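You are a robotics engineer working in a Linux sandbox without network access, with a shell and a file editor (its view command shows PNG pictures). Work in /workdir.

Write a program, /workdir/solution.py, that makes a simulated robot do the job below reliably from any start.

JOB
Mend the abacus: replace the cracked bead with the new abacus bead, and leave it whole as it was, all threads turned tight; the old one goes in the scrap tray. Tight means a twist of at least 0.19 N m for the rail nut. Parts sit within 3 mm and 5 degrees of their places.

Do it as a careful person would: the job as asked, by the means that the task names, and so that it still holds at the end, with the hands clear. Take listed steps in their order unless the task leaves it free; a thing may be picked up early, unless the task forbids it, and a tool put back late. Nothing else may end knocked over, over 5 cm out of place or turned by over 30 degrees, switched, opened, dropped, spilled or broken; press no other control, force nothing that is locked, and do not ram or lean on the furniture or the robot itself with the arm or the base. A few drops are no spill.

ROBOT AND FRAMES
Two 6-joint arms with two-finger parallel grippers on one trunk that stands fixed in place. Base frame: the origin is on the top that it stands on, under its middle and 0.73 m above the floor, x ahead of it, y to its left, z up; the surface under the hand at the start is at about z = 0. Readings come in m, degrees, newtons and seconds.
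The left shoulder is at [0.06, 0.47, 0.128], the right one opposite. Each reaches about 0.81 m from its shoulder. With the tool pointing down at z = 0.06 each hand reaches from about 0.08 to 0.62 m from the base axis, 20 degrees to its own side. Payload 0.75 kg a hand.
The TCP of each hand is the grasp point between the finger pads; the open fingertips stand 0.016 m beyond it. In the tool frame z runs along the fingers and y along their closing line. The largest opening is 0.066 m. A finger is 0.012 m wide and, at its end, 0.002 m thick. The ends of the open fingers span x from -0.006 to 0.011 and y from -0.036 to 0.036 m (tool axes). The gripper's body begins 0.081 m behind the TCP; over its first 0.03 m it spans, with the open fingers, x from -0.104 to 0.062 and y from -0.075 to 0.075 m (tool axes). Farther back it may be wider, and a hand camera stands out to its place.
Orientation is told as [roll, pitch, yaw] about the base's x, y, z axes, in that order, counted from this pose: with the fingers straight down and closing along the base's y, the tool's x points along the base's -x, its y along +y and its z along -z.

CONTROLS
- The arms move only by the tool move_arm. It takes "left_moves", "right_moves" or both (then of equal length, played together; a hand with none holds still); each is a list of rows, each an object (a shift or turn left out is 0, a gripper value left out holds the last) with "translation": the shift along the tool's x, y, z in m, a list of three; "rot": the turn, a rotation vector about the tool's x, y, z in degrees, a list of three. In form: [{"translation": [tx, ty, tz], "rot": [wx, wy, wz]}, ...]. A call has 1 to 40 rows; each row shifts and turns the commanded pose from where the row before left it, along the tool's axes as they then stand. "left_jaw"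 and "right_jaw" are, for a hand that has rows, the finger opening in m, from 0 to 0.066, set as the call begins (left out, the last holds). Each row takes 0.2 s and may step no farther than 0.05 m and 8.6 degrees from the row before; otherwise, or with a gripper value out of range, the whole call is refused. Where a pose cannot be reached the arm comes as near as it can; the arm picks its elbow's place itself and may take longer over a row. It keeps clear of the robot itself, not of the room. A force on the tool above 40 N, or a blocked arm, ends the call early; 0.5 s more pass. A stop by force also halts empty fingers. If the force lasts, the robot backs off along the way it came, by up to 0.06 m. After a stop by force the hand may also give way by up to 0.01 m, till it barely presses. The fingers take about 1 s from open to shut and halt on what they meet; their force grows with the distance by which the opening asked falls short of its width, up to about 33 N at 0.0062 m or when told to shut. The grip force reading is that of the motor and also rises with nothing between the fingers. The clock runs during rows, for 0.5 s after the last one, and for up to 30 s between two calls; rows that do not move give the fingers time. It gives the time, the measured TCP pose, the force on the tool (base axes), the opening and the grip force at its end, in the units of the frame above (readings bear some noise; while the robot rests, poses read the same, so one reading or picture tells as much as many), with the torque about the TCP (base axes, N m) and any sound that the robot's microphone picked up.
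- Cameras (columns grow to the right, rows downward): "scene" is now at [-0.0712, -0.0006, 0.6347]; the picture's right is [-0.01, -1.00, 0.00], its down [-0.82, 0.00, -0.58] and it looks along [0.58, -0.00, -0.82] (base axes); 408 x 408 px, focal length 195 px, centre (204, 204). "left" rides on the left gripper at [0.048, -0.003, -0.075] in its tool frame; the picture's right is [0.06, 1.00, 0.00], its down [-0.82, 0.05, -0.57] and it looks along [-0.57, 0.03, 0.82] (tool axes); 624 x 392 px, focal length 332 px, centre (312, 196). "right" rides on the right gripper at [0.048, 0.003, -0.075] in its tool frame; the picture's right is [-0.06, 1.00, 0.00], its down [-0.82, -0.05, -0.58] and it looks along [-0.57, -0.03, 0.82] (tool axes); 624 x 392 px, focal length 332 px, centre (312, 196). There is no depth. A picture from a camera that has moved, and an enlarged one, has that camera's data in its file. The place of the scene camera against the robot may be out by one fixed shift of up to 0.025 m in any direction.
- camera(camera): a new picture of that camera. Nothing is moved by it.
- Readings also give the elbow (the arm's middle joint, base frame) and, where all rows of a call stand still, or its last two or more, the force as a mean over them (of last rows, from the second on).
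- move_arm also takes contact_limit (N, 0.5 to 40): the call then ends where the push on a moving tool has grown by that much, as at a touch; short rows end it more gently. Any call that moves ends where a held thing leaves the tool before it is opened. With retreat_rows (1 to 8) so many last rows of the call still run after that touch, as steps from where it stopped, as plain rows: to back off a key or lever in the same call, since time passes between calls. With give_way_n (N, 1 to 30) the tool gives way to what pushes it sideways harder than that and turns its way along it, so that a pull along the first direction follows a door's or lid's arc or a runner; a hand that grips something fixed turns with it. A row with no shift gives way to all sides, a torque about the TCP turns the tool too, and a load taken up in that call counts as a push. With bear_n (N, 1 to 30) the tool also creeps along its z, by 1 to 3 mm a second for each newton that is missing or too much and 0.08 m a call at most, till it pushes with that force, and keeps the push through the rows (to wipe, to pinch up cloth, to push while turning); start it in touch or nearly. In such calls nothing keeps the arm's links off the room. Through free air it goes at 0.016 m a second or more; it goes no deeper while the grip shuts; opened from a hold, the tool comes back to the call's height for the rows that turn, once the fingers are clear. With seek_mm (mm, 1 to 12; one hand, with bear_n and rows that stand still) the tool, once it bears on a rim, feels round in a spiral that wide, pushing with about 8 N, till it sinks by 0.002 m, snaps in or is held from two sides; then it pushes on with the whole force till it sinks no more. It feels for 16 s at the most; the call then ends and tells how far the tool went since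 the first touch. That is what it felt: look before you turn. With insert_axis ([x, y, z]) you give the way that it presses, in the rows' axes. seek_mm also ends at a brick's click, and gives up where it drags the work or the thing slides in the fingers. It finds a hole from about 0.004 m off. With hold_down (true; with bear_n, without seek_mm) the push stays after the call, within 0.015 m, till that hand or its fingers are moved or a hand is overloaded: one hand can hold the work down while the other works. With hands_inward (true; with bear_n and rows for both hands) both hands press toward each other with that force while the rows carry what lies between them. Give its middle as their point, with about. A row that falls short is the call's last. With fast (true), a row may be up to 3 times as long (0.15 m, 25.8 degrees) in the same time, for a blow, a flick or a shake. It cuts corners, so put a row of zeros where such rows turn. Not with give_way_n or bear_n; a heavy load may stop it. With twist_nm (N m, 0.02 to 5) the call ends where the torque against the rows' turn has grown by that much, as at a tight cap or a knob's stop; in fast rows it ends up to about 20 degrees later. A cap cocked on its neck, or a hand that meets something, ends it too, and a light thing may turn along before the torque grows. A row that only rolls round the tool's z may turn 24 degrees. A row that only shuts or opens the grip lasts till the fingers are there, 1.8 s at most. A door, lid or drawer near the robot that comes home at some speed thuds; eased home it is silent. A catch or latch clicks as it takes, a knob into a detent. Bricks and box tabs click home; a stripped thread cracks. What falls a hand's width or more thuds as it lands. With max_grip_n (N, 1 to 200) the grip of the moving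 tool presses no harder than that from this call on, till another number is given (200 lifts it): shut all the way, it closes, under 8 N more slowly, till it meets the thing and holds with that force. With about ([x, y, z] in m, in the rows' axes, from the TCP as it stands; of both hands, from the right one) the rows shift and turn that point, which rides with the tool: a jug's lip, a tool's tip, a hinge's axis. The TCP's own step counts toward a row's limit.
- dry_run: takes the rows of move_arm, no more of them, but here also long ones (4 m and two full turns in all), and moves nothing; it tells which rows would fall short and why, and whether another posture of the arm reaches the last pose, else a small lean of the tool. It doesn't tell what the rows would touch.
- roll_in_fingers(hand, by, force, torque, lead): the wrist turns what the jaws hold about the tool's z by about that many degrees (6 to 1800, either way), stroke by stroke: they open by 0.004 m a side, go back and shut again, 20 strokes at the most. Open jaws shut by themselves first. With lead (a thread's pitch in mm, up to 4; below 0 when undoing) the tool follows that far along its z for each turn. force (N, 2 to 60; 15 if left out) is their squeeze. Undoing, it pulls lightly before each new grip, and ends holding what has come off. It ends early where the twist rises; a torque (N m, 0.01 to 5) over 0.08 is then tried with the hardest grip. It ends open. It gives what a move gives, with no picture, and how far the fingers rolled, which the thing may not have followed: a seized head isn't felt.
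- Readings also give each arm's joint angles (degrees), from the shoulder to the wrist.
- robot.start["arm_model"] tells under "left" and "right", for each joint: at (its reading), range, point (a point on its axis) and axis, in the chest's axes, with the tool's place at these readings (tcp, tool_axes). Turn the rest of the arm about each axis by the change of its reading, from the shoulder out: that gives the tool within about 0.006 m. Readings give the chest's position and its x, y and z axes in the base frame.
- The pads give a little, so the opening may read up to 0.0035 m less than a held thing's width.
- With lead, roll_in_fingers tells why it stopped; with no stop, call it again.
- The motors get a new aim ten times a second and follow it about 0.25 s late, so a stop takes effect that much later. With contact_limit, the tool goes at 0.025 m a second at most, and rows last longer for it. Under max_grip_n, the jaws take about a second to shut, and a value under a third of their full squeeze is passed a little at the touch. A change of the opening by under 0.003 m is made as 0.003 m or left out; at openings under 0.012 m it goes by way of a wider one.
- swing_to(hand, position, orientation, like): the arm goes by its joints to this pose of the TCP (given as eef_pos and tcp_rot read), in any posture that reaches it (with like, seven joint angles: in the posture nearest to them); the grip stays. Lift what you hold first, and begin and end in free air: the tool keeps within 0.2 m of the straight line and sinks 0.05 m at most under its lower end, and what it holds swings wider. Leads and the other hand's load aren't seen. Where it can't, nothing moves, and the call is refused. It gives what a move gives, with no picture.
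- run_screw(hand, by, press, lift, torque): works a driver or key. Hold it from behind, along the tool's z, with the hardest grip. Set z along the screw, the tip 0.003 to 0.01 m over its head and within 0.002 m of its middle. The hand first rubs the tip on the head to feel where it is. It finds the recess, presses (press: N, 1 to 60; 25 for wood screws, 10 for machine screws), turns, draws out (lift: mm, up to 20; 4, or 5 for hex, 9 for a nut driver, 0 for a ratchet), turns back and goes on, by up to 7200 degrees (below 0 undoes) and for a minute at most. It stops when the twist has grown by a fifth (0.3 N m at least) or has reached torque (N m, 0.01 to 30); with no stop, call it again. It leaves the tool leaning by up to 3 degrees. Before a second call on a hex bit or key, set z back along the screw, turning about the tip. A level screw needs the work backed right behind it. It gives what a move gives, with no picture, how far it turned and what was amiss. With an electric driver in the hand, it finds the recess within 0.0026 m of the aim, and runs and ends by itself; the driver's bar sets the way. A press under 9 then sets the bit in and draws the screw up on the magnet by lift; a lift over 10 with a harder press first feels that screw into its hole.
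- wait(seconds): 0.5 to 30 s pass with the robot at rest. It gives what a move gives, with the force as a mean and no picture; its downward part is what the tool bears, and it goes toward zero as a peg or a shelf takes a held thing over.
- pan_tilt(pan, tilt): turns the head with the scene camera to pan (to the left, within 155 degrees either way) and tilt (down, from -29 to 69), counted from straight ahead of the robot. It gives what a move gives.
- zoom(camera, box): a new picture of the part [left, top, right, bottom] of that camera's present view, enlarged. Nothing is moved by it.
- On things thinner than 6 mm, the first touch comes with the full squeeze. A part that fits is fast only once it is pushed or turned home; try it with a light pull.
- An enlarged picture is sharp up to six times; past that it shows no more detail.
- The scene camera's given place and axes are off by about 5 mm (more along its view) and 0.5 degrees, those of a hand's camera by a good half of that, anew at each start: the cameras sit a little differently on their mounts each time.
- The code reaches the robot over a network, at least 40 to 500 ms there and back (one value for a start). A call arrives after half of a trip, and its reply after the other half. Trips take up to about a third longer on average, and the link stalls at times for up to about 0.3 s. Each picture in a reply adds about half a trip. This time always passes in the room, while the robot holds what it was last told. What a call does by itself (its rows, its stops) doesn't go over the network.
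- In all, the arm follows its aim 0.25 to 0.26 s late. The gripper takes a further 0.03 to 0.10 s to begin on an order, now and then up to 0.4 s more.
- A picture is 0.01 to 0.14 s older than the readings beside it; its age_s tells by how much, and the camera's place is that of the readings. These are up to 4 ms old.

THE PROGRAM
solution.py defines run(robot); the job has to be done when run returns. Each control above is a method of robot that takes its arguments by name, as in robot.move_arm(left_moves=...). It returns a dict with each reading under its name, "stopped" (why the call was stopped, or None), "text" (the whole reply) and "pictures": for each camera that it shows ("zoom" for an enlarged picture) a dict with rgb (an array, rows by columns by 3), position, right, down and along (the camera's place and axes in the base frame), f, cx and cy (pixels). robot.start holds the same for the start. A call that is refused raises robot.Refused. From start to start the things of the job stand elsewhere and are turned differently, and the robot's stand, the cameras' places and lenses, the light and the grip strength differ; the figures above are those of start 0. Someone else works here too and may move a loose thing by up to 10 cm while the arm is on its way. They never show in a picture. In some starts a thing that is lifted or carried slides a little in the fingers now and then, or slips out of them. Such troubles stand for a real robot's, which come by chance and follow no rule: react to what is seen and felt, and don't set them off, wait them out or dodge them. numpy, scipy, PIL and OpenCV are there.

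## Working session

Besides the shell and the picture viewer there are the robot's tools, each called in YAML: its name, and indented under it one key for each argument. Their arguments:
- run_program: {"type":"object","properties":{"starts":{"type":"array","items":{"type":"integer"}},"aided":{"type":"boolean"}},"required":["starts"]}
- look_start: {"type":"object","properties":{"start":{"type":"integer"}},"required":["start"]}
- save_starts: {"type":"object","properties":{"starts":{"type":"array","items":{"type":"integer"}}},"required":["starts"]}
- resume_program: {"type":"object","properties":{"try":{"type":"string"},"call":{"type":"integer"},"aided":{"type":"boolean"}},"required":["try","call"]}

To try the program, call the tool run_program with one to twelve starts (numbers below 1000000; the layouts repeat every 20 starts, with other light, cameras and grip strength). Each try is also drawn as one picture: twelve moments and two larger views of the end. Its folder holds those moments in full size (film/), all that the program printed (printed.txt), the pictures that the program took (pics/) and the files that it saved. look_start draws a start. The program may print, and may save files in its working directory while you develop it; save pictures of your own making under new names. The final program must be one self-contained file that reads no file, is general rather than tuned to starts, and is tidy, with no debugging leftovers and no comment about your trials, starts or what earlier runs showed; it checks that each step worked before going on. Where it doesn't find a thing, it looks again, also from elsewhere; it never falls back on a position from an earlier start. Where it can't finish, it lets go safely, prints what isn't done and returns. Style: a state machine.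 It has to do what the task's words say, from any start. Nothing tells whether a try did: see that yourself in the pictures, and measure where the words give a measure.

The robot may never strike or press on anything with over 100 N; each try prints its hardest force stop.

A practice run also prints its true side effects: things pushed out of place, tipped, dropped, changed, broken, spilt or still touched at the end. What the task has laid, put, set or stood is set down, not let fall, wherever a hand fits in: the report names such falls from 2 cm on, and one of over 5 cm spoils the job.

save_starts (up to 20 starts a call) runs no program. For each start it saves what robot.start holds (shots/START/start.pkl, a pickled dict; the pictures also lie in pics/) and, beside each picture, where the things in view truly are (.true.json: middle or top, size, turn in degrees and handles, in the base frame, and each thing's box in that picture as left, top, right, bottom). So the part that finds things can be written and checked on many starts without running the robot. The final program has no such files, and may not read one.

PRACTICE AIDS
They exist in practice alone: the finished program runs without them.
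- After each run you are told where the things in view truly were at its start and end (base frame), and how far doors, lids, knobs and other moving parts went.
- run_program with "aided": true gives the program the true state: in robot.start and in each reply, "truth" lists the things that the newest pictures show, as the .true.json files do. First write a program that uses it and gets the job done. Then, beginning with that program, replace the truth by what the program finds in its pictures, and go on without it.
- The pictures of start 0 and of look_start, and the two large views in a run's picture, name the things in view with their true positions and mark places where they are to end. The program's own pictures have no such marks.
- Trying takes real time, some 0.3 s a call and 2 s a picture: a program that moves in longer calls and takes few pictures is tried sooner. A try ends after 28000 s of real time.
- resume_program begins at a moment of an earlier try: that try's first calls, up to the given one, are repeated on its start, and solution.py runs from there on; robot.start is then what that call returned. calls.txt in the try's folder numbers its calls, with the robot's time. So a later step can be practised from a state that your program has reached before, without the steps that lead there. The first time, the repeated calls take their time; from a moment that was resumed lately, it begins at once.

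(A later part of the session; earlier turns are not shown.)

```bash
cd /workdir && cat src/c_*.py
```

```text
# ---------------------------------------------------------------- arms
HANDS = ('left', 'right')
JOINTS = [0, 1, 3, 4, 5, 6]
DOWN = np.diag([-1., 1, -1])
FRICTION = np.radians([.25, .58, .52, .19, .17, .35])      # how far a joint trails its aim, either way
SLIP = np.radians([.13, .2, .18, .07, .08, .12])           # how unevenly a joint makes a small step
STRETCH = .592                                             # the farthest that the wrist is sent from the shoulder
SWING = np.radians(75)                                     # the farthest that an arm is swung toward the trunk
TWIST = np.radians(155)                                    # the farthest that the wrist is rolled either way
WIDE, FULL_GRIP = .066, 200
PAD_X = .002                                               # how far the middle of the pads lies off the wrist's axis


class Stopped(Exception):
    """A move ended early, or the hand no longer holds its load."""


def grasp_pose(p, yaw, pitch=0):
    """Fingers down at p; the camera looks toward `yaw`, and `pitch` swings the fingertips that way."""
    return pose(p, rot(UP * yaw) @ rot((0, -pitch, 0)) @ DOWN)


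class Chain:
    """The joints of one arm."""

    def __init__(self, model, chest):
        self.axes = unit(np.array(model['axis'])[JOINTS])
        self.points = np.array(model['point'])[JOINTS] + chest
        self.zero = np.radians(model['at'])[JOINTS]
        U, _, V = np.linalg.svd(np.array(model['tool_axes']).T)
        self.tool = pose(model['tcp'] + chest, U @ V)
        self.shoulder = self.points[1]
        self.wrist = apply(inv(self.tool), self.points[4])
        self.upper, self.fore = np.linalg.norm(self.points[[1, 4]] - self.points[2], axis=1)

    def forward(self, q):
        """The tool's pose, its rates by joint, and the joints' places."""
        T, axes, points = np.eye(4), [], []
        for axis, point, angle in zip(self.axes, self.points, q - self.zero):
            axes.append(T[:3, :3] @ axis)
            points.append(apply(T, point))
            R = rot(axis * angle)
            T = T @ pose(point - R @ point, R)
        T = T @ self.tool
        return T, np.c_[np.cross(axes, T[:3, 3] - points), axes].T, np.array(points)

    def levers(self, q):
        """How far out from the shoulder and from the elbow the wrist's weight hangs."""
        points = self.forward(q)[2]
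        out = np.hypot(*(points[[4, 2]] - self.shoulder)[:, :2].T)
        return np.array([0, out[0], out[0] - out[1], 0, 0, 0])

    def solve(self, T, q, forward=None):
        for _ in range(40):
            now, J = (forward or self.forward)(q)[:2]
            miss = gap(T, now)
            if np.abs(miss).max() < 2e-6:
                break
            change = np.linalg.solve(J.T @ J + 1e-6 * np.eye(6), J.T @ miss)
            q = q + change / max(1, np.abs(change).max() / .3)
        return q

    def azimuth(self, p):
        return np.arctan2(p[..., 1] - self.shoulder[1], p[..., 0] - self.shoulder[0])

    def wrist_at(self, T):
        return T[..., :3, :3] @ self.wrist + T[..., :3, 3]

    def elbow_at(self, T):
        out = self.wrist_at(T) - self.shoulder
        length = np.linalg.norm(out, axis=-1, keepdims=True)
        along = (length ** 2 + self.upper ** 2 - self.fore ** 2) / (2 * length)
        over = unit(np.cross(np.cross(out, UP), out))
        return self.shoulder + out * along / length + over * np.sqrt(np.maximum(self.upper ** 2 - along ** 2, 0))

    def wrist_angles(self, T):
        """How far the forearm is rolled, the wrist is bent and the hand is rolled at a tool pose."""
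        wrist = self.wrist_at(T)
        forearm = unit(wrist - self.elbow_at(T))
        hinge = unit(np.cross(forearm, T[..., :3, 2]))
        x, y = ((hinge * T[..., :3, k]).sum(-1) for k in (0, 1))
        level_hinge = unit(np.cross(UP, wrist - self.shoulder))
        return np.arccos((hinge * level_hinge).sum(-1)), np.arccos((forearm * T[..., :3, 2]).sum(-1)), np.arctan2(-x, y)

    def roll_at(self, T):
        return self.wrist_angles(T)[2]


class Belief:
    """A Kalman filter for where the abacus stands and for how each hand truly lies against its readings.

    Per arm it holds six joint offsets, the give of shoulder and elbow under weight, and a rest that fades as the arm moves."""
    REST = np.array([.0012] * 3 + [.004] * 3)

    def __init__(self):
        arm = np.r_[np.radians([2, 1.5, 1.5, 3.5, 2, 3.5]), .03, .03, self.REST]
        self.x = np.zeros(31)
        self.P = np.diag(np.r_[.015, .015, .03, arm, arm] ** 2)

    @property
    def abacus(self):
        return level(self.x[:2], self.x[2])

    def jolt(self):
        """The frame has been touched, so it may have shifted in its stand."""
        self.P[:3, :3] += np.diag([.0006, .0006, .004]) ** 2

    @staticmethod
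    def share_of(arm):
        return 3 + 14 * HANDS.index(arm.hand) + np.arange(14)

    def true(self, arm, q):
        """The true pose of the tool at the read joints q, its rates by joint and its rates by state."""
        x, levers = self.x[self.share_of(arm)], arm.chain.levers(q)
        T, J, _ = arm.chain.forward(q + x[:6] + levers * np.r_[0, x[6:8], 0, 0, 0])
        H = np.zeros((6, len(self.x)))
        H[:, self.share_of(arm)] = np.c_[J, (J * levers)[:, 1:3], np.eye(6)]
        return nudged(T, x[8:]), J, H

    def against_abacus(self, arm):
        """The rates by state of the tool's pose against the abacus, in the axes of the abacus."""
        T, _, H = self.true(arm, arm.q)
        H[:2, :2] = -np.eye(2)
        H[:, 2] = -np.r_[np.cross(UP, T[:3, 3] - self.abacus[:3, 3]), UP]
        return np.kron(np.eye(2), self.abacus[:3, :3].T) @ H

    def doubt(self, H):
        return np.sqrt(np.diag(H @ self.P @ H.T))

    def fade(self, arm, travel):
        keep, rest = np.exp(-travel / 1.2), self.share_of(arm)[8:]
        self.x[rest] *= keep
        self.P[rest] *= keep
        self.P[:, rest] *= keep
        self.P[rest, rest] += (1 - keep ** 2) * self.REST ** 2

    def learn(self, H, miss, noise):
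        gain = self.P @ H.T @ np.linalg.inv(H @ self.P @ H.T + noise)
        self.x += gain @ miss
        self.P -= gain @ H @ self.P
        self.P = (self.P + self.P.T) / 2


class Arm:
    """Moves one hand to true poses, making up for the sag and the friction of its joints."""

    def __init__(self, robot, hand, belief):
        self.robot, self.hand, self.belief = robot, hand, belief
        self.side = 1 if hand == 'left' else -1
        self.chain = Chain(robot.start['arm_model'][hand], np.array(robot.start['chest position']))
        self.q, self.bias = self.chain.zero, np.zeros(6)
        self.load, self.hold = None, np.eye(4)      # the part in the fingers, and its pose in the tool's axes
        self.read(robot.start)
        self.lose_aim()
        self.mount = self.told_mount = inv(self.chain.forward(self.q)[0]) @ Picture(robot.start['pictures'][hand]).told
        belief.learn(self.true(self.q)[2][:3], np.zeros(3), np.eye(3) * .006 ** 2)

    # readings
    def locate(self, T, near):
        q = self.chain.solve(T, near)
        self.belief.fade(self, np.linalg.norm((q - self.q) * (1, 1, 1, 1, 1, .3)))
        self.q = q

    def read(self, reply):
        R = Rotation.from_euler('xyz', reply[self.hand + '_tcp_rot'], degrees=True).as_matrix() @ DOWN
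        self.locate(pose(reply[self.hand + '_eef_pos'], R), np.radians(reply[self.hand + '_joint angles'])[JOINTS])
        self.width = reply[self.hand + '_width']
        return reply

    def picture(self):
        pic = Picture(self.robot.camera(camera=self.hand)['pictures'][self.hand])
        self.locate(pic.told @ inv(self.told_mount), self.q)
        pic.hide_fingers(self.mount, self.width)
        return pic

    def true(self, q):
        return self.belief.true(self, q)

    @property
    def T(self):
        return self.true(self.q)[0]

    @property
    def eye(self):
        return self.T @ self.mount

    @property
    def tip(self):
        """The point of the tool whose place counts: the underside of the load, or the spot between the pads."""
        return self.hold[:3, 3] if self.load else UP * .009

    def grips(self, part):
        return -.007 < self.width - part.width < .003

    def miss(self, T):
        """How far the tip and the tool's turn are from what T asks, and the rates of that by joint."""
        now, J, _ = self.true(self.q)
        J = np.r_[J[:3] + np.cross(J[3:].T, now[:3, :3] @ self.tip).T, J[3:]]
        return np.r_[apply(T, self.tip) - apply(now, self.tip), gap(T, now)[3:]], J

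    # reach
    def overreach(self, T):
        """The level shift that would bring the wrist within the arm's length and within its swing."""
        wrist = self.chain.wrist_at(T)
        out = wrist - self.chain.shoulder
        flat = out * (1, 1, 0)
        length, radius = (np.linalg.norm(v, axis=-1, keepdims=True) for v in (out, flat))
        swing = -self.side * self.chain.azimuth(wrist)[..., None] - self.belief.x[self.belief.share_of(self)[0]]
        return self.side * np.cross(UP, flat) * np.maximum(swing - SWING, 0) - flat / radius * np.maximum(length - STRETCH, 0)

    def reaches(self, T):
        """Whether the arm takes up a tool pose as it is, with its joints well inside their ranges."""
        forearm, bend, roll = self.chain.wrist_angles(T)
        roomy = np.linalg.norm(self.chain.wrist_at(T) - self.chain.shoulder, axis=-1) > .2
        return (np.linalg.norm(self.overreach(T), axis=-1) < .001) & roomy & (forearm < 1.2) & (bend > .4) & (bend < 2.05) & (np.abs(roll) < TWIST)

    def within_reach(self, T):
        """T, leant about the tip as far as the arm's reach asks."""
        for _ in range(30):
            shift, tip = self.overreach(T), apply(T, self.tip)
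            if np.linalg.norm(shift) < 5e-5 or T[2, 2] > -.6:
                break
            lever = self.chain.wrist_at(T) - tip
            R = rot(np.cross(lever, shift) / max(lever @ lever, 2 * np.linalg.norm(shift)))
            T = pose(tip - R @ tip, R) @ T
        return T

    # the aim of the joints, which they trail by their sag and their slack
    def sag(self, q):
        return self.bias + np.radians([0, .6, -.5, 0, 0, 0]) + np.radians([0, -3.6, 0, 0, 0, 0]) * self.chain.levers(q)

    def rebias(self, way):
        """After a move in free air; `way` is the direction in which each joint last moved, or 0."""
        lag = self.aim - self.q - self.sag(self.q)
        self.slack = np.where(way == 0, np.clip(lag, -FRICTION, FRICTION), way * FRICTION)
        self.bias = np.clip(self.bias + lag - self.slack, -.02, .02)

    def lose_aim(self):
        self.aim, self.slack = self.q, np.clip(-self.sag(self.q), -FRICTION, FRICTION)

    def set_aim(self):
        """Tell the robot the aim outright; only in free air."""
        self.bias = np.zeros(6)
        aim = self.q + self.sag(self.q)
        T = self.chain.forward(aim)[0]
        angles = Rotation.from_matrix(T[:3, :3] @ DOWN).as_euler('xyz', degrees=True)
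        try:
            self.read(self.robot.swing_to(hand=self.hand, position=T[:3, 3].tolist(), orientation=angles.tolist(),
                                          like=np.insert(np.degrees(aim), 2, 0).tolist()))
        except self.robot.Refused:
            return
        self.aim = aim
        self.rebias(np.zeros(6))

    def rows(self, aims):
        poses, rows = [self.chain.forward(q)[0] for q in [self.aim] + aims], []
        for a, b in zip(poses, poses[1:]):
            d = gap(inv(a) @ b, np.eye(4))
            n = int(max(np.linalg.norm(d[:3]) / .045, np.linalg.norm(d[3:]) / .145)) + 1
            rows += [{'translation': (rot(-d[3:] * k / n) @ d[:3] / n).tolist(), 'rot': np.degrees(d[3:] / n).tolist()} for k in range(n)]
        return rows

    def play(self, rows, aim, jaw=None, **options):
        if jaw is not None:
            options[self.hand + '_jaw'] = float(min(jaw, WIDE))
        self.aim = aim
        for k in range(0, len(rows), 40):
            reason = self.read(self.robot.move_arm(**{self.hand + '_moves': rows[k:k + 40]}, **options))['stopped']
            if reason:
                self.lose_aim()
                raise Stopped(reason)
        if self.load and self.width < self.load.width / 3:
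            raise Stopped('the fingers are empty')

    # moves
    def open(self, jaw):
        self.play([{}], self.aim, jaw, max_grip_n=FULL_GRIP)

    def shut(self, force=FULL_GRIP):
        """Shut the fingers, with each joint's aim amid its slack, where the joint stands firmest."""
        aim, self.slack = self.aim - self.slack, np.zeros(6)
        self.play(self.rows([aim]) + [{}] * 4, aim, 0, max_grip_n=force)

    def roll_to(self, yaw):
        """Turn the wrist alone, within its range, till the camera looks toward `yaw`."""
        now = self.chain.roll_at(self.T)
        angle = now - wrap(now + yaw - heading(self.T))
        n = int(abs(angle) / np.radians(23.9)) + 1
        T, J, _ = self.chain.forward(self.aim)
        change = np.eye(6)[5] * angle * np.sign(J[3:, 5] @ T[:3, 2])
        self.slack[5] = np.sign(change[5]) * FRICTION[5]
        self.play([{'rot': [0, 0, float(np.degrees(angle) / n)]}] * n, self.aim + change)

    def wring(self, torque):
        """Turn what lies between the fingers on its thread; True if it held against this torque. The hand ends open."""
        lag = self.aim - self.q
        reason = self.read(self.robot.roll_in_fingers(hand=self.hand, by=360, force=20, torque=torque, lead=1))['stopped'] or ''
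        self.aim = self.q + lag
        return 'rose to the torque' in reason

    def follow(self, poses, jaw=None, free=True):
        """Pass through true poses that lie close together; `free` tells that nothing holds the hand back."""
        start, q, slack, aims = self.q, self.q, self.slack, []
        for T in poses:
            before, q = q, self.chain.solve(self.within_reach(T), q, self.true)
            slack = np.clip(slack + 6 * (q - before), -FRICTION, FRICTION)
            aims.append(q + self.sag(q) + slack)
        self.slack = slack
        self.play(self.rows(aims), aims[-1], jaw)
        if free:
            self.rebias(np.sign(slack) * (np.abs(slack) == FRICTION) * (np.abs(self.q - start) > .001))

    def line(self, T, pace=.01, jaw=None, free=True):
        """Go straight to T, at most `pace` in a row."""
        now = self.T
        d = gap(T, now)
        n = int(max(np.linalg.norm(d[:3]) / pace, np.linalg.norm(d[3:]) / .1)) + 1
        self.follow([nudged(now, d * (k + 1) / n) for k in range(n)], jaw, free)

    def route(self, end, height):
        """Poses that lead up from here, across at the given height with little lean, and down to `end`."""
        ends = []
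        for T in (self.T, end):
            yaw = self.chain.azimuth(self.chain.wrist_at(T)) + self.chain.roll_at(T)
            ends.append(np.r_[T[:3, 3], yaw, rotvec(rot(-UP * yaw) @ T[:3, :3] @ DOWN)])
        tops = [np.r_[e[:2], max(e[2], height), e[3], e[4:] / max(1, np.linalg.norm(e[4:]) / .36)] for e in ends]
        way = []
        for a, b in zip([ends[0]] + tops, tops + [ends[1]]):
            n = int(max(np.linalg.norm((b - a)[:3]) / .03, np.linalg.norm((b - a)[3:]) / .13) + .99)
            way += [a + (b - a) * (k + 1) / n for k in range(n)] + [b] * min(n, 2)
        return [self.within_reach(pose(w[:3], rot(UP * w[3]) @ rot(w[4:]) @ DOWN)) for w in way[:-1] or ends[1:]]

    def settle(self, T, across=.001, height=.0015, tilt=.02, turn=.02, tries=6):
        """In free air, step those joints that bring the tool within the given bounds of T most surely."""
        T, bounds, bias = self.within_reach(T), np.array([across, across, height, tilt, tilt, turn]), self.bias
        for k in range(tries + 1):
            miss, J = self.miss(T)
            miss, J = miss / bounds, J / bounds[:, None]
            if max(np.hypot(*miss[:2]), abs(miss[2]), np.hypot(*miss[3:5]), abs(miss[5])) <= 1:
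                return True
            if k == tries or np.abs(self.bias - bias).max() > .016:
                return False
            options = []
            for pick in range(1, 64):
                use = (pick >> np.arange(6)) & 1
                change = np.linalg.solve((J * use).T @ (J * use) + 300 * np.eye(6), (J * use).T @ miss)
                risk = use * SLIP * np.where(change * self.slack > 0, .6, 1)
                options.append((((miss - J @ change) ** 2).sum() + ((J * risk) ** 2).sum(), change * use))
            change = min(options, key=lambda option: option[0])[1]
            way, before = np.sign(change), self.q
            aim = self.aim + change + way * np.maximum(.8 * (FRICTION - way * self.slack), .1 * FRICTION)
            self.play(self.rows([aim]), aim)
            self.rebias(way * ((self.q - before) * way > np.minimum(.3 * np.abs(change), .001)))

    def slide_in(self, T):
        """Work a load that rests on a tip toward T, in small steps mostly of the wrist; True once it has sunk below T."""
        pushes = 0
        for _ in range(12):
            miss, J = self.miss(self.within_reach(T))
            if miss[2] > .003:
                return True
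            off = np.hypot(*miss[:2])
            push = pushes < 5 and (off < .0012 or miss[2] < 0)
            pushes += push
            shift, A = np.r_[unit(miss[:2]) * min(.0025, 1.5 * off), -.001 * push], np.r_[J[:3], .03 * J[3:]]
            change = np.linalg.solve(A.T @ A + np.diag([.003, .03, .03, .0003, .0003, .003]), J[:3].T @ shift)
            change *= np.linalg.norm(shift) / (np.linalg.norm(J[:3] @ change) + 1e-9)
            change[5] += (miss[5] - J[5] @ change) / J[5, 5]
            self.play(self.rows([self.aim + change]), self.aim + change)
        return False
```

```bash
cd /workdir && cat src/d_*.py
```

```text
# ---------------------------------------------------------------- the table from above
CELL = .002
XY = np.array([-.06, -.56]) + CELL * np.stack(np.meshgrid(np.arange(380), np.arange(560), indexing='ij'), -1)
BOARD = np.array([.141, .046])
BULK = [(0, BOARD, .008), (0, (.107, .016), .178), (-.1, (.019, .028), .057), (.1, (.019, .028), .057)]      # middle, half size, height
TRAY, TRAY_FLOOR, TRAY_H = np.array([.052, .042]), .004, .026
TALL = .28      # the height given to any big thing on the table


def cells(X):
    k = np.clip(np.round((X[..., :2] - XY[0, 0]) / CELL).astype(int), 0, np.array(XY.shape[:2]) - 1)
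    return k[..., 0], k[..., 1]


def patch(T, half, xy=XY):
    return (np.abs((xy - T[:2, 3]) @ T[:2, :2]) <= half).all(-1)


def distances(mask):
    return cv2.distanceTransform((~mask).astype(np.uint8), cv2.DIST_L2, 5) * CELL


class TopView:
    """What a picture shows of a level plane, cell by cell; the (shape, pose) bodies hide what lies behind them."""

    def __init__(self, pic, eye, bodies, height=0):
        X = apply(inv(eye), np.dstack([XY, np.full(XY.shape[:2], height)]))
        u = pic.pixels(X).astype(np.float32)
        self.height, self.seen = height, pic.shows(u) & (X[..., 2] > .02)
        if bodies:
            depth = trace([(shape, inv(eye) @ T) for shape, T in bodies], np.zeros(3), unit(X[self.seen]))[0]
            self.seen[self.seen] = depth > np.linalg.norm(X[self.seen], axis=1)
        self.green, self.scarlet, self.light, self.red, self.blue = (
            cv2.remap(m, u[..., 0], u[..., 1], cv2.INTER_LINEAR) for m in (pic.green, pic.scarlet, pic.light, pic.red, pic.blue))

    def match(self, thing, half, rim, yaws, least):
        """(score, pose) wherever a disc or a rectangle of `thing` cells lies amid a rim of others, the best first."""
        signs = ((2 * thing - 1) * self.seen).astype(np.float32)
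        n = int((np.linalg.norm(half) + rim[1]) / CELL) + 1
        grid = CELL * np.stack(np.meshgrid(np.arange(-n, n + 1), np.arange(-n, n + 1), indexing='ij'), -1)
        scores = []
        for yaw in yaws:
            out = np.linalg.norm(grid, axis=2) - half if np.isscalar(half) else (np.abs(grid @ rot(UP * yaw)[:2, :2]) - half).max(2)
            inside, around = out <= 0, (out > rim[0]) & (out <= rim[1])
            scores.append(cv2.filter2D(signs, -1, (inside / inside.sum() - around / around.sum()) / 2, borderType=cv2.BORDER_CONSTANT))
        best, found = np.max(scores, 0), []
        while best.max() > least:
            at = np.unravel_index(best.argmax(), best.shape)
            near = np.linalg.norm(XY - XY[at], axis=2) < np.max(half) + .008
            weights = np.clip(best - best[at] + .05, 0, None) * near
            middle = np.tensordot(weights, XY, 2) / weights.sum()
            found.append((best[at], level(middle, yaws[np.argmax([score[at] for score in scores])])))
            best[near] = 0
        return found

    def parts(self, kind):
        """Level poses wherever something has the colour and the size of such a part, the likeliest first."""
        other = (1 - self.green) * (1 - self.scarlet)
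        if kind == 'rail':
            return [T for _, T in self.match(other * (self.blue > -.2), (FRAME_X, FRAME_Y - .002), (.012, .022), np.radians(np.arange(0, 180, 4)), .68)]
        brass = (-self.blue > 1.45 * self.red) & (self.blue < -.33)
        colour = {'nut': brass, 'bead': (self.red > .45) & (self.blue < -.22) & ~brass,
                  'cracked': (np.abs(self.red - .19) < .08) & (np.abs(self.blue + .04) < .15) & (np.abs(self.light + .8) < .75)}[kind]
        around = cv2.blur((self.seen * (1 - other)).astype(np.float32), (29, 29))
        return [T for _, T in self.match(other * colour, .011, (.009, .016), [0], .45) if around[cells(T[:3, 3])] > .08]

    def trays(self):
        return [T for _, T in self.match(self.scarlet, TRAY - .002, (.006, .02), np.radians(np.arange(0, 180, 6)), .6)]


def hand_points(opening):
    """Points on the gripper's body, its camera and its fingers, in the tool's axes, each with a radius."""
    points = [(x, y, -.081, 0) for x in np.linspace(-.104, .062, 8) for y in np.linspace(-.075, .075, 7)]
    points += [(x, y, -.063, 0) for x in (.04, .066) for y in (-.02, .02)]
    points += [(0, 0, -.14, .05), (0, 0, -.2, .04)]
    for share in (0, .25, .5, .75):
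        y, z = opening / 2 + .003 + .035 * share, .016 - .09 * share
        points += [(x, side * y, z, 0) for x in (-.003 - .03 * share, .009 + .02 * share) for side in (-1, 1)]
    return np.array(points)


class Room:
    """What stands on the table, as layers of known height, and how much room that leaves an arm."""

    def __init__(self, belief):
        self.belief = belief
        self.bare, self.taken = np.zeros((2, *XY.shape[:2]), bool)

    def note(self, view):
        self.bare |= ndimage.binary_opening(view.seen & (view.green > .5), iterations=3)
        self.taken |= view.seen & (view.green <= .5) & (view.scarlet < .5)

    def layers(self, low):
        """Height and distance map of the big things, the trunk, the abacus, and the given mask of low things."""
        labels, _ = ndimage.label(ndimage.binary_opening(self.taken & ~self.bare, iterations=3))
        big = (np.bincount(labels.ravel())[labels] * CELL ** 2 > .012) & (labels > 0)
        masks = [(TALL, big), (1, np.linalg.norm(XY, axis=2) < .045), (TRAY_H, low)]
        masks += [(height, patch(self.belief.abacus @ pose((x, 0, 0)), half)) for x, half, height in BULK]
        return [(height, distances(mask)) for height, mask in masks if mask.any()]

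    @staticmethod
    def clearance(arm, tools, layers, opening):
        """For each tool pose, how near the hand, its load and the forearm come to anything."""
        tools, points = np.array(tools), hand_points(opening)
        if arm.load:
            points = np.r_[points, np.c_[apply(arm.hold, arm.load.spine + UP * .014), np.full(len(arm.load.spine), .015)]]
        X = np.einsum('mij,nj->mni', tools[:, :3, :3], points[:, :3]) + tools[:, None, :3, 3]
        wrist, elbow = arm.chain.wrist_at(tools)[:, None], arm.chain.elbow_at(tools)[:, None]
        X = np.concatenate([X, wrist + (elbow - wrist) * np.array([[.15], [.3], [.45], [.6]])], 1)
        at, radii = cells(X), np.r_[points[:, 3], [.03] * 4]
        return np.min([(np.hypot(away[at], np.maximum(X[..., 2] - height, 0)) - radii).min(1) for height, away in layers], 0)
```

```bash
cd /workdir && cat src/e_*.py src/f_*.py
```

```text
# ---------------------------------------------------------------- the parts, and keeping track of them
MIDDLE = UP * .0085      # the point of a part by which it is gripped


class Part:
    """A bead, a nut or the rail. Its origin is the middle of its underside; `home` is its place in the axes of the abacus."""

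    def __init__(self, kind, name, home, where='abacus'):
        self.kind, self.name, self.home = kind, name, np.array(home, float)
        self.where = where                  # abacus, stud (a nut that is not tight), hand, lying, tray or lost
        self.T, self.tilt = None, 0         # the level pose of the spot where it was last known, and its lean toward x there
        self.sure = False                   # whether that lean is known
        self.rise = 0                       # how far a nut stands over its seat
        self.arm = None                     # the arm that serves its place
        self.tries = self.misses = 0        # the steps begun with it, and the failures to put it on
        self.shape = getattr(Shape(), kind)((0, 0, 0))
        self.width = {'nut': .025, 'rail': .03}.get(kind, .028)
        self.entry = STUD_TOP if kind in ('nut', 'rail') else ROD_TOP
        self.spine = np.outer(np.linspace(-.09, .09, 9) if kind == 'rail' else [0], (1, 0, 0))

    def hold(self, pitch=0):
        """Its pose in the tool's axes when it lies amid the pads. Over a bead the gripper's body tips up a little."""
        pitch += .03 * (self.kind in ('bead', 'cracked'))
        return pose((PAD_X, 0, .009)) @ inv(grasp_pose(MIDDLE, 0, pitch))

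    def height(self, tilt):
        """How high its middle lies when it rests with this lean."""
        return max(r * abs(np.sin(tilt)) + (MIDDLE[2] - z) * np.cos(tilt) for _, _, z, r in self.shape.rings + [[0, 0, 0, 0]])

    def lie(self, tilt):
        """Its pose against the spot on which it rests with this lean."""
        return pose(UP * self.height(tilt), rot((0, tilt, 0))) @ pose(-MIDDLE)

    def lies(self):
        """The turns and leans in which it may have come to rest."""
        around = np.radians(np.arange(0, 360, 45))
        if self.kind == 'nut':
            return [(0, 0), (0, np.pi)] + [(turn, np.pi / 2) for turn in around]
        return [(0, 0)] + [(turn, tilt) for tilt, turns in ((.7, around), (np.pi / 2, around[:4])) for turn in turns if self.kind != 'rail']

    def note(self, T):
        """Remember that it rests in this pose."""
        middle, axis = apply(T, MIDDLE), T[:3, 2]
        yaw = np.arctan2(axis[1], axis[0]) if np.hypot(*axis[:2]) > .3 else heading(T)
        self.tilt = np.arctan2(axis @ rot(UP * yaw)[:, 0], axis[2])
        self.T = level(middle, yaw, middle[2] - self.height(self.tilt))

    @property
    def round(self):
        """Whether it can be gripped from any side."""
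        return self.kind != 'rail' and abs(np.sin(self.tilt)) < .2


class Eyes:
    """Finds the abacus, the parts and the tray in pictures."""

    def __init__(self, robot, belief, room):
        self.robot, self.belief, self.room = robot, belief, room
        self.nuts = [Part('nut', name + ' rail nut', (end * STUD_X, 0, RAIL_Z + RAIL_H)) for name, end in (('near', -1), ('far', 1))]
        self.rail = Part('rail', 'rail', (0, 0, RAIL_Z))
        self.beads = {(rod, tier): Part('bead', 'bead', (rod * ROD_GAP, 0, BEAM_Z + tier * BEAD_H)) for rod in RODS for tier in TIERS}
        self.parts = [*self.nuts, self.rail, *self.beads.values()]
        self.tray, self.abacus_in_scene, self.mistakes = None, None, []
        self.stand, self.bulk = Shape().stand(), Shape()
        for x, (length, width), height in BULK:
            self.bulk.box((x - length - .004, -width - .004, 0), (x + length + .004, width + .004, height), PLAIN)

    def those(self, where):
        return [part for part in self.parts if part.where == where]

    def home(self, part, height=None, yaw=None):
        """The part's pose at its place, or over it with its underside at the given height."""
        abacus = self.belief.abacus
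        return level(apply(abacus, part.home), heading(abacus) if yaw is None else yaw, part.home[2] + part.rise if height is None else height)

    def frame(self, without=None):
        return Shape().frame([part for part in self.those('abacus') if part is not without])

    def loose_bodies(self, arm, without=None):
        """The load and any loose nut, in the camera's axes."""
        bodies = [(part, inv(arm.eye) @ self.home(part)) for part in self.those('stud')] + [(arm.load, inv(arm.mount) @ arm.hold)]
        return [(part.shape, T) for part, T in bodies if part and part is not without]

    # the scene camera
    def scene(self, middle=None, radius=None):
        """A picture of the scene camera, or of a part of its view."""
        pic = Picture(self.robot.camera(camera='scene')['pictures']['scene'])
        return pic if middle is None else self.enlarged(pic, middle, radius)

    def enlarged(self, pic, middle, radius):
        X = apply(inv(pic.told), middle)
        half = min(pic.f * radius / X[2], pic.size.min() / 2)
        u = np.clip(pic.pixels(X), half, pic.size - half)
        return Picture(self.robot.zoom(camera='scene', box=np.r_[u - half, u + half].round().tolist())['pictures']['zoom'], pic.table)

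    def scene_eye(self, pic):
        return pose(self.belief.abacus[:3, 3] - self.abacus_in_scene) @ pic.told

    def find_abacus(self):
        """Its pose as the scene camera has it, or None."""
        whole = self.scene()
        view = TopView(whole, whole.told, [], .05)
        timber = view.seen & (view.red > .25) & (view.blue < -.12) & (XY[..., 0] > .05)
        labels, count = ndimage.label(ndimage.binary_closing(timber, iterations=5))
        blobs = sorted((XY[labels == k + 1] for k in range(count)), key=lambda blob: abs(np.log(len(blob) * CELL ** 2 / .025)))
        shape = self.frame().stand()
        for blob in (blob for blob in blobs[:3] if len(blob) > 500):
            middle, (x, y) = blob.mean(0), np.linalg.eigh(np.cov(blob.T))[1][:, 1]
            pic = self.enlarged(whole, (*middle, .07), .19)
            for turn in (0, .4, -.4, .8, -.8, 1.2, -1.2, 1.6):
                guess = inv(pic.told) @ level(middle, np.arctan2(y, x) + turn)
                fit = Fit(pic, shape, guess, [.025, .025, .015, .008, .008, .15]).search((20, 10, 5, 2.5)).refine()
                if fit.share > .7 and fit.count > 150:
                    self.abacus_in_scene = (pic.told @ fit.T)[:3, 3]
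                    return pic.told @ fit.T
        return None

    # the abacus in a hand's camera
    def fit_frame(self, arm, pic, spread, without=None):
        guess, pivot = inv(arm.eye) @ self.belief.abacus, apply(inv(self.belief.abacus), arm.T[:3, 3])
        others = [(self.stand, guess)] + self.loose_bodies(arm) + ([(without.shape, inv(arm.eye) @ self.home(without))] if without else [])
        shape = self.frame(without)
        fit = Fit(pic, shape, guess, spread, others, pivot).refine()
        if fit.share < .7:
            fit = max(fit, Fit(pic, shape, guess, 1.5 * spread, others, pivot).search((5, 2.5)).refine(), key=lambda f: f.share)
        return fit if fit.share > .5 and fit.count > 30 else None

    def sight(self, arm, pic, without=None):
        """Learn from the picture how the hand lies against the frame; True if that was seen."""
        belief, floor = self.belief, np.repeat([.0012, .005], 3)
        H = belief.against_abacus(arm)
        if (belief.doubt(H) > np.repeat([.003, .015], 3)).any():
            fit = Fit(pic, self.frame().stand(), inv(arm.eye) @ belief.abacus, 1.5 * belief.doubt(H) + floor, self.loose_bodies(arm),
                      apply(inv(belief.abacus), arm.T[:3, 3])).search((20, 10, 5, 2.5)).refine()
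            if fit.share < .6 or fit.count < 100:
                return False
            belief.learn(H, -fit.offset, 40 * np.linalg.inv(fit.information) + np.diag(np.repeat([.001, .003], 3) ** 2))
            H = belief.against_abacus(arm)
        fit = self.fit_frame(arm, pic, 1.5 * belief.doubt(H) + floor, without)
        if fit:
            belief.learn(H, -fit.offset, 6 * np.linalg.inv(fit.information) + np.diag(np.repeat([.0002, .001], 3) ** 2))
        return fit is not None

    def redness(self, arm, pic):
        """How red each bead over the beam looks, where it can be seen."""
        u = np.stack(np.meshgrid(*(np.arange(0, n, 4) for n in pic.size)), -1).reshape(-1, 2)
        u = u[pic.shows(u)]
        eye = inv(self.belief.abacus) @ arm.eye
        rays = pic.rays(u) @ eye[:3, :3].T
        depth, material = self.frame().cast(eye[:3, 3], rays)
        u, X = u[material == BEAD], eye[:3, 3] + rays[material == BEAD] * depth[material == BEAD, None]
        places = np.c_[np.round(X[:, 0] / ROD_GAP), np.floor((X[:, 2] - BEAM_Z) / BEAD_H)]
        samples = {place: pic.red[u[:, 1], u[:, 0]][(places == place).all(1)] for place in self.beads}
        return {place: np.median(red) for place, red in samples.items() if len(red) >= 6}

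    # single parts in a hand's camera
    def fit_part(self, arm, pic, part, guesses, spread, enough=1.6):
        """The part's pose in the tool's axes, from the first guess that fits well enough or else from the best, or None."""
        abacus = inv(arm.eye) @ self.belief.abacus
        others = [(self.stand, abacus), (self.frame(part), abacus)] + self.loose_bodies(arm, part)
        best, least = None, 1.17
        for guess in guesses:
            fit = Fit(pic, part.shape, inv(arm.mount) @ guess, spread(guess) if callable(spread) else spread, others, MIDDLE).search().refine()
            score = fit.share + fit.likeness() if fit.share > .55 and fit.count > 20 else 0
            if score > least:
                best, least = arm.mount @ fit.T, score
            if score > enough:
                break
        return best

    def gauge(self, arm, pic):
        """Measure how the load lies in the fingers, where it may have slid or swung; True if it was seen."""
        down, turn = -arm.T[2, :3], .015 if arm.load.kind == 'rail' else 1e-4
        swung = [arm.hold @ pose(MIDDLE, rot((0, tilt, 0))) @ pose(-MIDDLE) for tilt in (-.3, .3)]
        hold = self.fit_part(arm, pic, arm.load, [arm.hold], [.002, .0007, .002, .015, .06, turn])
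        if hold is None:
            hold = self.fit_part(arm, pic, arm.load, [pose(.009 * down) @ arm.hold, arm.hold] + swung, [.004, .0007, .004, .015, .15, turn])
        if hold is not None:
            arm.hold = hold
        return hold is not None

    def find_on_stud(self, arm, pic, nut):
        """Note the axis and the rise of a nut that sits on its stud; True if it was seen."""
        seen = self.fit_part(arm, pic, nut, [inv(arm.T) @ self.home(nut)], [.002, .002, .003, .02, .02, 1e-4])
        nut.note(self.home(nut) if seen is None else arm.T @ seen)
        nut.rise = nut.T[2, 3] - nut.home[2]
        return seen is not None

    def find_on_abacus(self, arm, pic, part):
        """Note a lost part that has fallen back to its place, or that is perched over it."""
        heights = [part.home[2] + .004 * (part.kind == 'nut'), part.entry] + [part.entry - .01] * (part.kind == 'rail')
        guesses = [inv(arm.T) @ self.home(part, height) for height in heights]
        seen = self.fit_part(arm, pic, part, guesses, [.002, .002, .003, .02, .04, .02 if part.kind == 'rail' else 1e-4])
        if seen is not None:
            part.note(arm.T @ seen)
            off = np.abs(apply(inv(self.belief.abacus) @ arm.T @ seen, part.spine) - part.spine - part.home).max(0)
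            if part.kind == 'nut':
                part.where, part.rise = 'stud' if (off < (.003, .003, .008)).all() else 'lying', off[2]
            else:
                part.where = 'abacus' if (off < .003).all() else 'lying'

    def load_on_frame(self, arm):
        """The pose of the load in the frame's own axes, from one picture of both, or None."""
        pic = arm.picture()
        if self.gauge(arm, pic):
            fit = self.fit_frame(arm, pic, np.array([.002, .002, .003, .01, .015, .008]))
            if fit:
                return inv(arm.mount @ fit.T) @ arm.hold
        return None

    def find_lying(self, arm, part):
        """Look closely at the part where it should lie, and note its pose; True if it is there."""
        pic, spot = arm.picture(), part.T
        self.room.note(self.top_view(arm, pic, 0))
        if spot[2, 3] < .02 and part.kind != 'rail':
            found = [T[:2, 3] for T in self.strays(self.top_view(arm, pic, .009), part)] or [spot[:2, 3]]
            xy = min(found, key=lambda xy: np.linalg.norm(xy - spot[:2, 3]))
            spot = level(xy, heading(spot), self.floor(xy))
        lies = [(0, part.tilt)] + [lie for lie in part.lies() if lie != (0, part.tilt)]
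        guesses = [inv(arm.T) @ spot @ level((0, 0), turn) @ part.lie(tilt) for turn, tilt in lies]
        yaw = .05 if part.kind == 'rail' else .25
        spread = lambda guess: np.hypot([.005, .005, .004, .01, .01, 1e-4], np.r_[0, 0, 0, yaw * self.turning(part, arm.T @ guess)])
        seen = self.fit_part(arm, pic, part, guesses, spread, 1.5 if part.sure else 2)
        part.sure = seen is not None
        if seen is None:
            return False
        part.note(arm.T @ seen)
        if spot[2, 3] == 0:
            T, _, H = arm.true(arm.q)
            self.belief.learn((H[2] + np.cross(H[3:].T, T[:3, :3] @ seen[:3, 3])[:, 2])[None], [-part.T[2, 3]], [[.001 ** 2]])
            part.note(arm.T @ seen)
            part.T[2, 3] = 0
        return True

    @staticmethod
    def turning(part, T):
        """How a turn about the upright shows in the part's own axes, leaving out a round part's spin."""
        return np.abs(T[2, :3]) * (1, 1, part.kind == 'rail')

    # the table
    def floor(self, xy):
        if patch(self.belief.abacus, BOARD, xy):
            return BOARD_Z
        return TRAY_FLOOR if self.tray is not None and patch(self.tray, TRAY, xy) else 0

    def top_view(self, arm, pic, height):
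        bodies = [(self.bulk, self.belief.abacus)] * (height < RAIL_Z) + ([(arm.load.shape, arm.T @ arm.hold)] if arm.load else [])
        return TopView(pic, arm.eye, bodies, height)

    def strays(self, view, part):
        """Those things in view that could be this part, as no other part is known to be there."""
        others = [other for other in self.parts if other is not part and other.kind in (part.kind, 'rail')]
        taken = [X[:2] for other in others if other.where == 'lying' for X in apply(other.T, other.spine)]
        taken += [self.home(nut)[:2, 3] for nut in self.nuts if nut.where in ('abacus', 'stud')]
        taken += [xy for xy in self.mistakes if sum(np.linalg.norm(xy - other) < .02 for other in self.mistakes) > 1]
        return [T for T in view.parts(part.kind) if all(np.linalg.norm(T[:2, 3] - xy) > .02 for xy in taken)]

    def scan(self, view_at):
        """Take in the table, the tray and any lost part from a picture, given as top views by height; returns the cells seen."""
        floor = view_at(0)
        self.room.note(floor)
        for T in view_at(TRAY_H * .7).trays()[:1]:
            self.tray = T
        for part in self.those('lost'):
            for T in self.strays(view_at(.009), part)[:1]:
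                flipped = part.T is not None and np.cos(heading(T) - heading(part.T)) < 0
                part.T, part.tilt = level(T[:2, 3], heading(T) + np.pi * flipped, self.floor(T[:2, 3])), 0
                part.where = 'tray' if part.kind == 'cracked' and part.T[2, 3] == TRAY_FLOOR else 'lying'
        return floor.seen

    def scan_hand(self, arm, pic):
        for nut in (nut for nut in self.nuts if nut.where == 'lost' and self.rail.where == 'abacus'):
            for T in self.strays(self.top_view(arm, pic, nut.home[2] + .01), nut):
                if patch(self.belief.abacus, (FRAME_X, FRAME_Y), T[:2, 3]):
                    nut.where, nut.T, nut.tilt = 'lying', raised(T, nut.home[2]), 0
        return self.scan(lambda height: self.top_view(arm, pic, height))

    def scan_scene(self):
        whole, seen = self.scene(), False
        for pic in [whole] + [self.enlarged(whole, (.26, y, 0), .28) for y in (.17, -.17)]:
            seen = seen | self.scan(lambda height: TopView(pic, self.scene_eye(pic), [(self.bulk, self.belief.abacus)], height))
        return seen

    def in_tray(self, view):
        """Whether a bead shows amid the red of the tray."""
        found = view.match(1 - view.scarlet, .011, (.006, .012), [0], .55)
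        return any((np.abs(apply(inv(self.tray), T[:3, 3])[:2]) < TRAY - .005).all() for _, T in found)

    def low_things(self, without=None, tray=True):
        """The cells under the parts that lie about and under the wall of the tray."""
        mask = np.zeros(XY.shape[:2], bool)
        for part in self.those('lying'):
            if part is not without:
                mask |= patch(part.T, (FRAME_X if part.kind == 'rail' else .014, .015))
        return mask | patch(self.tray, TRAY) & ~patch(self.tray, TRAY - .005) if tray and self.tray is not None else mask


# ---------------------------------------------------------------- choosing poses
YAWS = np.radians(np.arange(0, 360, 15))
HOVER = .04
PITCH = np.radians([-37, 42])      # how far the hand can pitch with its fingertips at the table


class Planner:
    """Chooses routes, viewpoints, grasps and free spots that the arms can reach with room to spare."""

    def __init__(self, arms, eyes, room):
        self.arms, self.eyes, self.room = arms, eyes, room

    def margins(self, arm, tools, layers, opening):
        """The clearance of each tool pose, or -1 where it is out of reach."""
        tools = np.array(tools)
        reached, margins = arm.reaches(tools), np.full(len(tools), -1.)
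        if reached.any():
            margins[reached] = self.room.clearance(arm, tools[reached], layers, opening)
        return margins

    def route(self, arm, T):
        """The lowest route to T that keeps clear of everything."""
        layers = self.room.layers(self.eyes.low_things())
        for height in (.06, .12, .215, .31):
            way = arm.route(T, height)
            across = [arm.within_reach(raised(arm.T, max(0, height - arm.T[2, 3])))] + [W for W in way if W[2, 3] > height - 1e-3]
            if self.room.clearance(arm, across, layers, arm.width).min() > .012:
                break
        return way

    def viewpoints(self, arm, target, distance, pitches):
        """Tool poses from which the camera has the target in plain view, the nearest first."""
        tools = [grasp_pose((0, 0, 0), yaw, pitch) for yaw in YAWS for pitch in pitches]
        tools = [pose(target - apply(T, arm.mount[:3, 3] + distance * np.array([-.36, 0, .93]))) @ T for T in tools]
        margins = self.margins(arm, tools, self.room.layers(self.eyes.low_things()), WIDE)
        now, roll = arm.T, arm.chain.roll_at
        return sorted((T for T, margin in zip(tools, margins) if margin > .025),
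                      key=lambda T: np.linalg.norm((T - now)[:3, 3]) + .1 * abs(roll(T) - roll(now)))

    def table_view(self, xy, arms):
        """An arm and a pose from which it sees this spot of the table past the abacus, or None."""
        target, abacus = np.r_[xy, .015], inv(self.eyes.belief.abacus)
        for pitches, distance in (((-.3, -.1), .3), ((-.3, -.1, .15), .38), ((.15, .4), .38)):
            for arm in arms:
                for T in self.viewpoints(arm, target, distance, pitches):
                    eye, spot = apply(abacus @ T, arm.mount[:3, 3]), apply(abacus, target)
                    if self.eyes.bulk.cast(eye, unit(spot - eye)[None])[0][0] > np.linalg.norm(spot - eye):
                        return arm, T
        return None

    def grasp(self, part):
        """For a part that lies about: the arm, the tool's pose against the part's spot and the part's pose in the fingers, or None."""
        under, floor, options = cells(part.T[:3, 3]), part.T[2, 3], []
        layers = [(floor - .006 if away[under] == 0 and height < floor + .025 else height, away)
                  for height, away in self.room.layers(self.eyes.low_things(part))]
        for yaw in YAWS if part.round else (0, np.pi):
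            tilt = np.pi * round(part.tilt / np.pi) if part.round else part.tilt * np.cos(yaw)
            lie = level((0, 0), yaw) @ part.lie(tilt)
            pitches = np.r_[np.radians(np.arange(-30, 31, 10)), PITCH]
            grips = [raised(lie @ inv(part.hold(pitch + tilt)), max(0, MIDDLE[2] + .004 * abs(np.sin(pitch)) - part.height(tilt))) for pitch in pitches]
            askew = np.abs(wrap(pitches + tilt))
            for arm in self.arms:
                tools = part.T @ np.array(grips)
                margins = self.margins(arm, tools, layers, part.width + .014)
                costs = 3 * (arm is not part.arm) + 2 * (askew > .08) + (2 + 6 * (askew > .8)) * askew + 200 * np.maximum(.02 - margins, 0)
                costs += yaw / np.pi if part.kind == 'rail' else .2 * np.abs(arm.chain.roll_at(tools))
                options += [(cost, arm, grip, inv(grip) @ lie) for cost, grip, margin in zip(costs, grips, margins) if margin > .002]
        return min(options, key=lambda option: option[0])[1:] if options else None

    @staticmethod
    def landing(arm):
        """The lean with which the load is put down: upright if the hand can pitch that far, or else on its side."""
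        askew = np.arctan2(-arm.hold[0, 2], -arm.hold[2, 2])
        tilt = askew - np.clip(askew, *PITCH)
        return tilt if abs(tilt) < .45 else askew - np.clip(askew - np.sign(askew) * np.pi / 2, *PITCH)

    def spot(self, arm, goal):
        """A pose on the bare table for the arm's load, as near the goal as may be, where the part's own arm can take it squarely."""
        part, low = arm.load, self.eyes.low_things()
        layers, free = self.room.layers(low), distances(low | ~self.room.bare | patch(self.eyes.belief.abacus, BOARD))
        places = XY[::8, ::8][free[::8, ::8] > .035]
        spots = np.array([level((0, 0), yaw) for yaw in YAWS[::2]])[None].repeat(len(places), 0)
        spots[:, :, :2, 3] = places[:, None]
        flat, opening, tilt = spots.reshape(-1, 4, 4), part.width + .016, self.landing(arm)
        around = free[cells(np.einsum('mij,nj->mni', flat[:, :3, :3], part.spine) + flat[:, None, :3, 3])].min(1)
        tools = flat @ part.lie(tilt) @ inv(arm.hold)
        if abs(tilt) > 1:
            again = self.margins(arm, flat @ part.lie(tilt) @ inv(part.hold(tilt + PITCH[int(tilt < 0)])), layers, opening)
        else:
            again = self.margins(part.arm, flat @ inv(part.hold()), layers, opening)
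            if part.kind != 'rail':
                again = again.reshape(spots.shape[:2]).max(1).repeat(spots.shape[1])
        margins = np.minimum(self.margins(arm, tools, layers, opening), again)
        strain = sum(np.linalg.norm(flat[:, :3, 3] - user.chain.shoulder, axis=1) > .56 for user in (arm, part.arm))
        costs = np.linalg.norm(flat[:, :2, 3] - goal, axis=1) + 12 * np.maximum(.03 - margins, 0) + 5 * np.maximum(.055 - around, 0)
        costs += .04 * strain + .02 * np.abs(arm.chain.roll_at(tools) - arm.chain.roll_at(arm.T))
        usable = np.flatnonzero((margins > .01) & (around > .03))
        return flat[usable[costs[usable].argmin()]] @ part.lie(tilt) if len(usable) else None

    def over_tray(self, arm, hold):
        """The tool pose that lays a bead, held like this, in the middle of the tray, or None."""
        tray = self.eyes.tray
        upright = [tray @ level((0, 0), yaw, TRAY_FLOOR + .002) @ inv(hold) for yaw in YAWS]
        tools = [arm.within_reach(T) for T in upright]
        margins = self.margins(arm, tools, self.room.layers(self.eyes.low_things(tray=False)), .04)
        leans = np.array([np.arccos(min(1, -T[2, 2])) for T in tools])
        costs = 3 * leans + 300 * np.maximum(.02 - margins, 0) + .5 * np.abs(np.cos(YAWS)) + .1 * np.abs(arm.chain.roll_at(np.array(tools)))
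        usable = np.flatnonzero((margins > .004) & (leans < .4))
        return tools[usable[costs[usable].argmin()]] if len(usable) else None

    def stroke(self, nut):
        """The hand's heading for a broadside look at the nut, and the two ends of a wrist stroke, of which it is one."""
        middle = nut.arm.chain.azimuth(self.eyes.home(nut)[:3, 3])
        turns = wrap(heading(self.eyes.belief.abacus) + np.array([-.5, .5]) * np.pi - middle)
        look = max((turn for turn in turns if abs(turn) < TWIST), key=abs)
        return middle + look, *sorted((middle + look, middle - np.sign(look) * TWIST))
```

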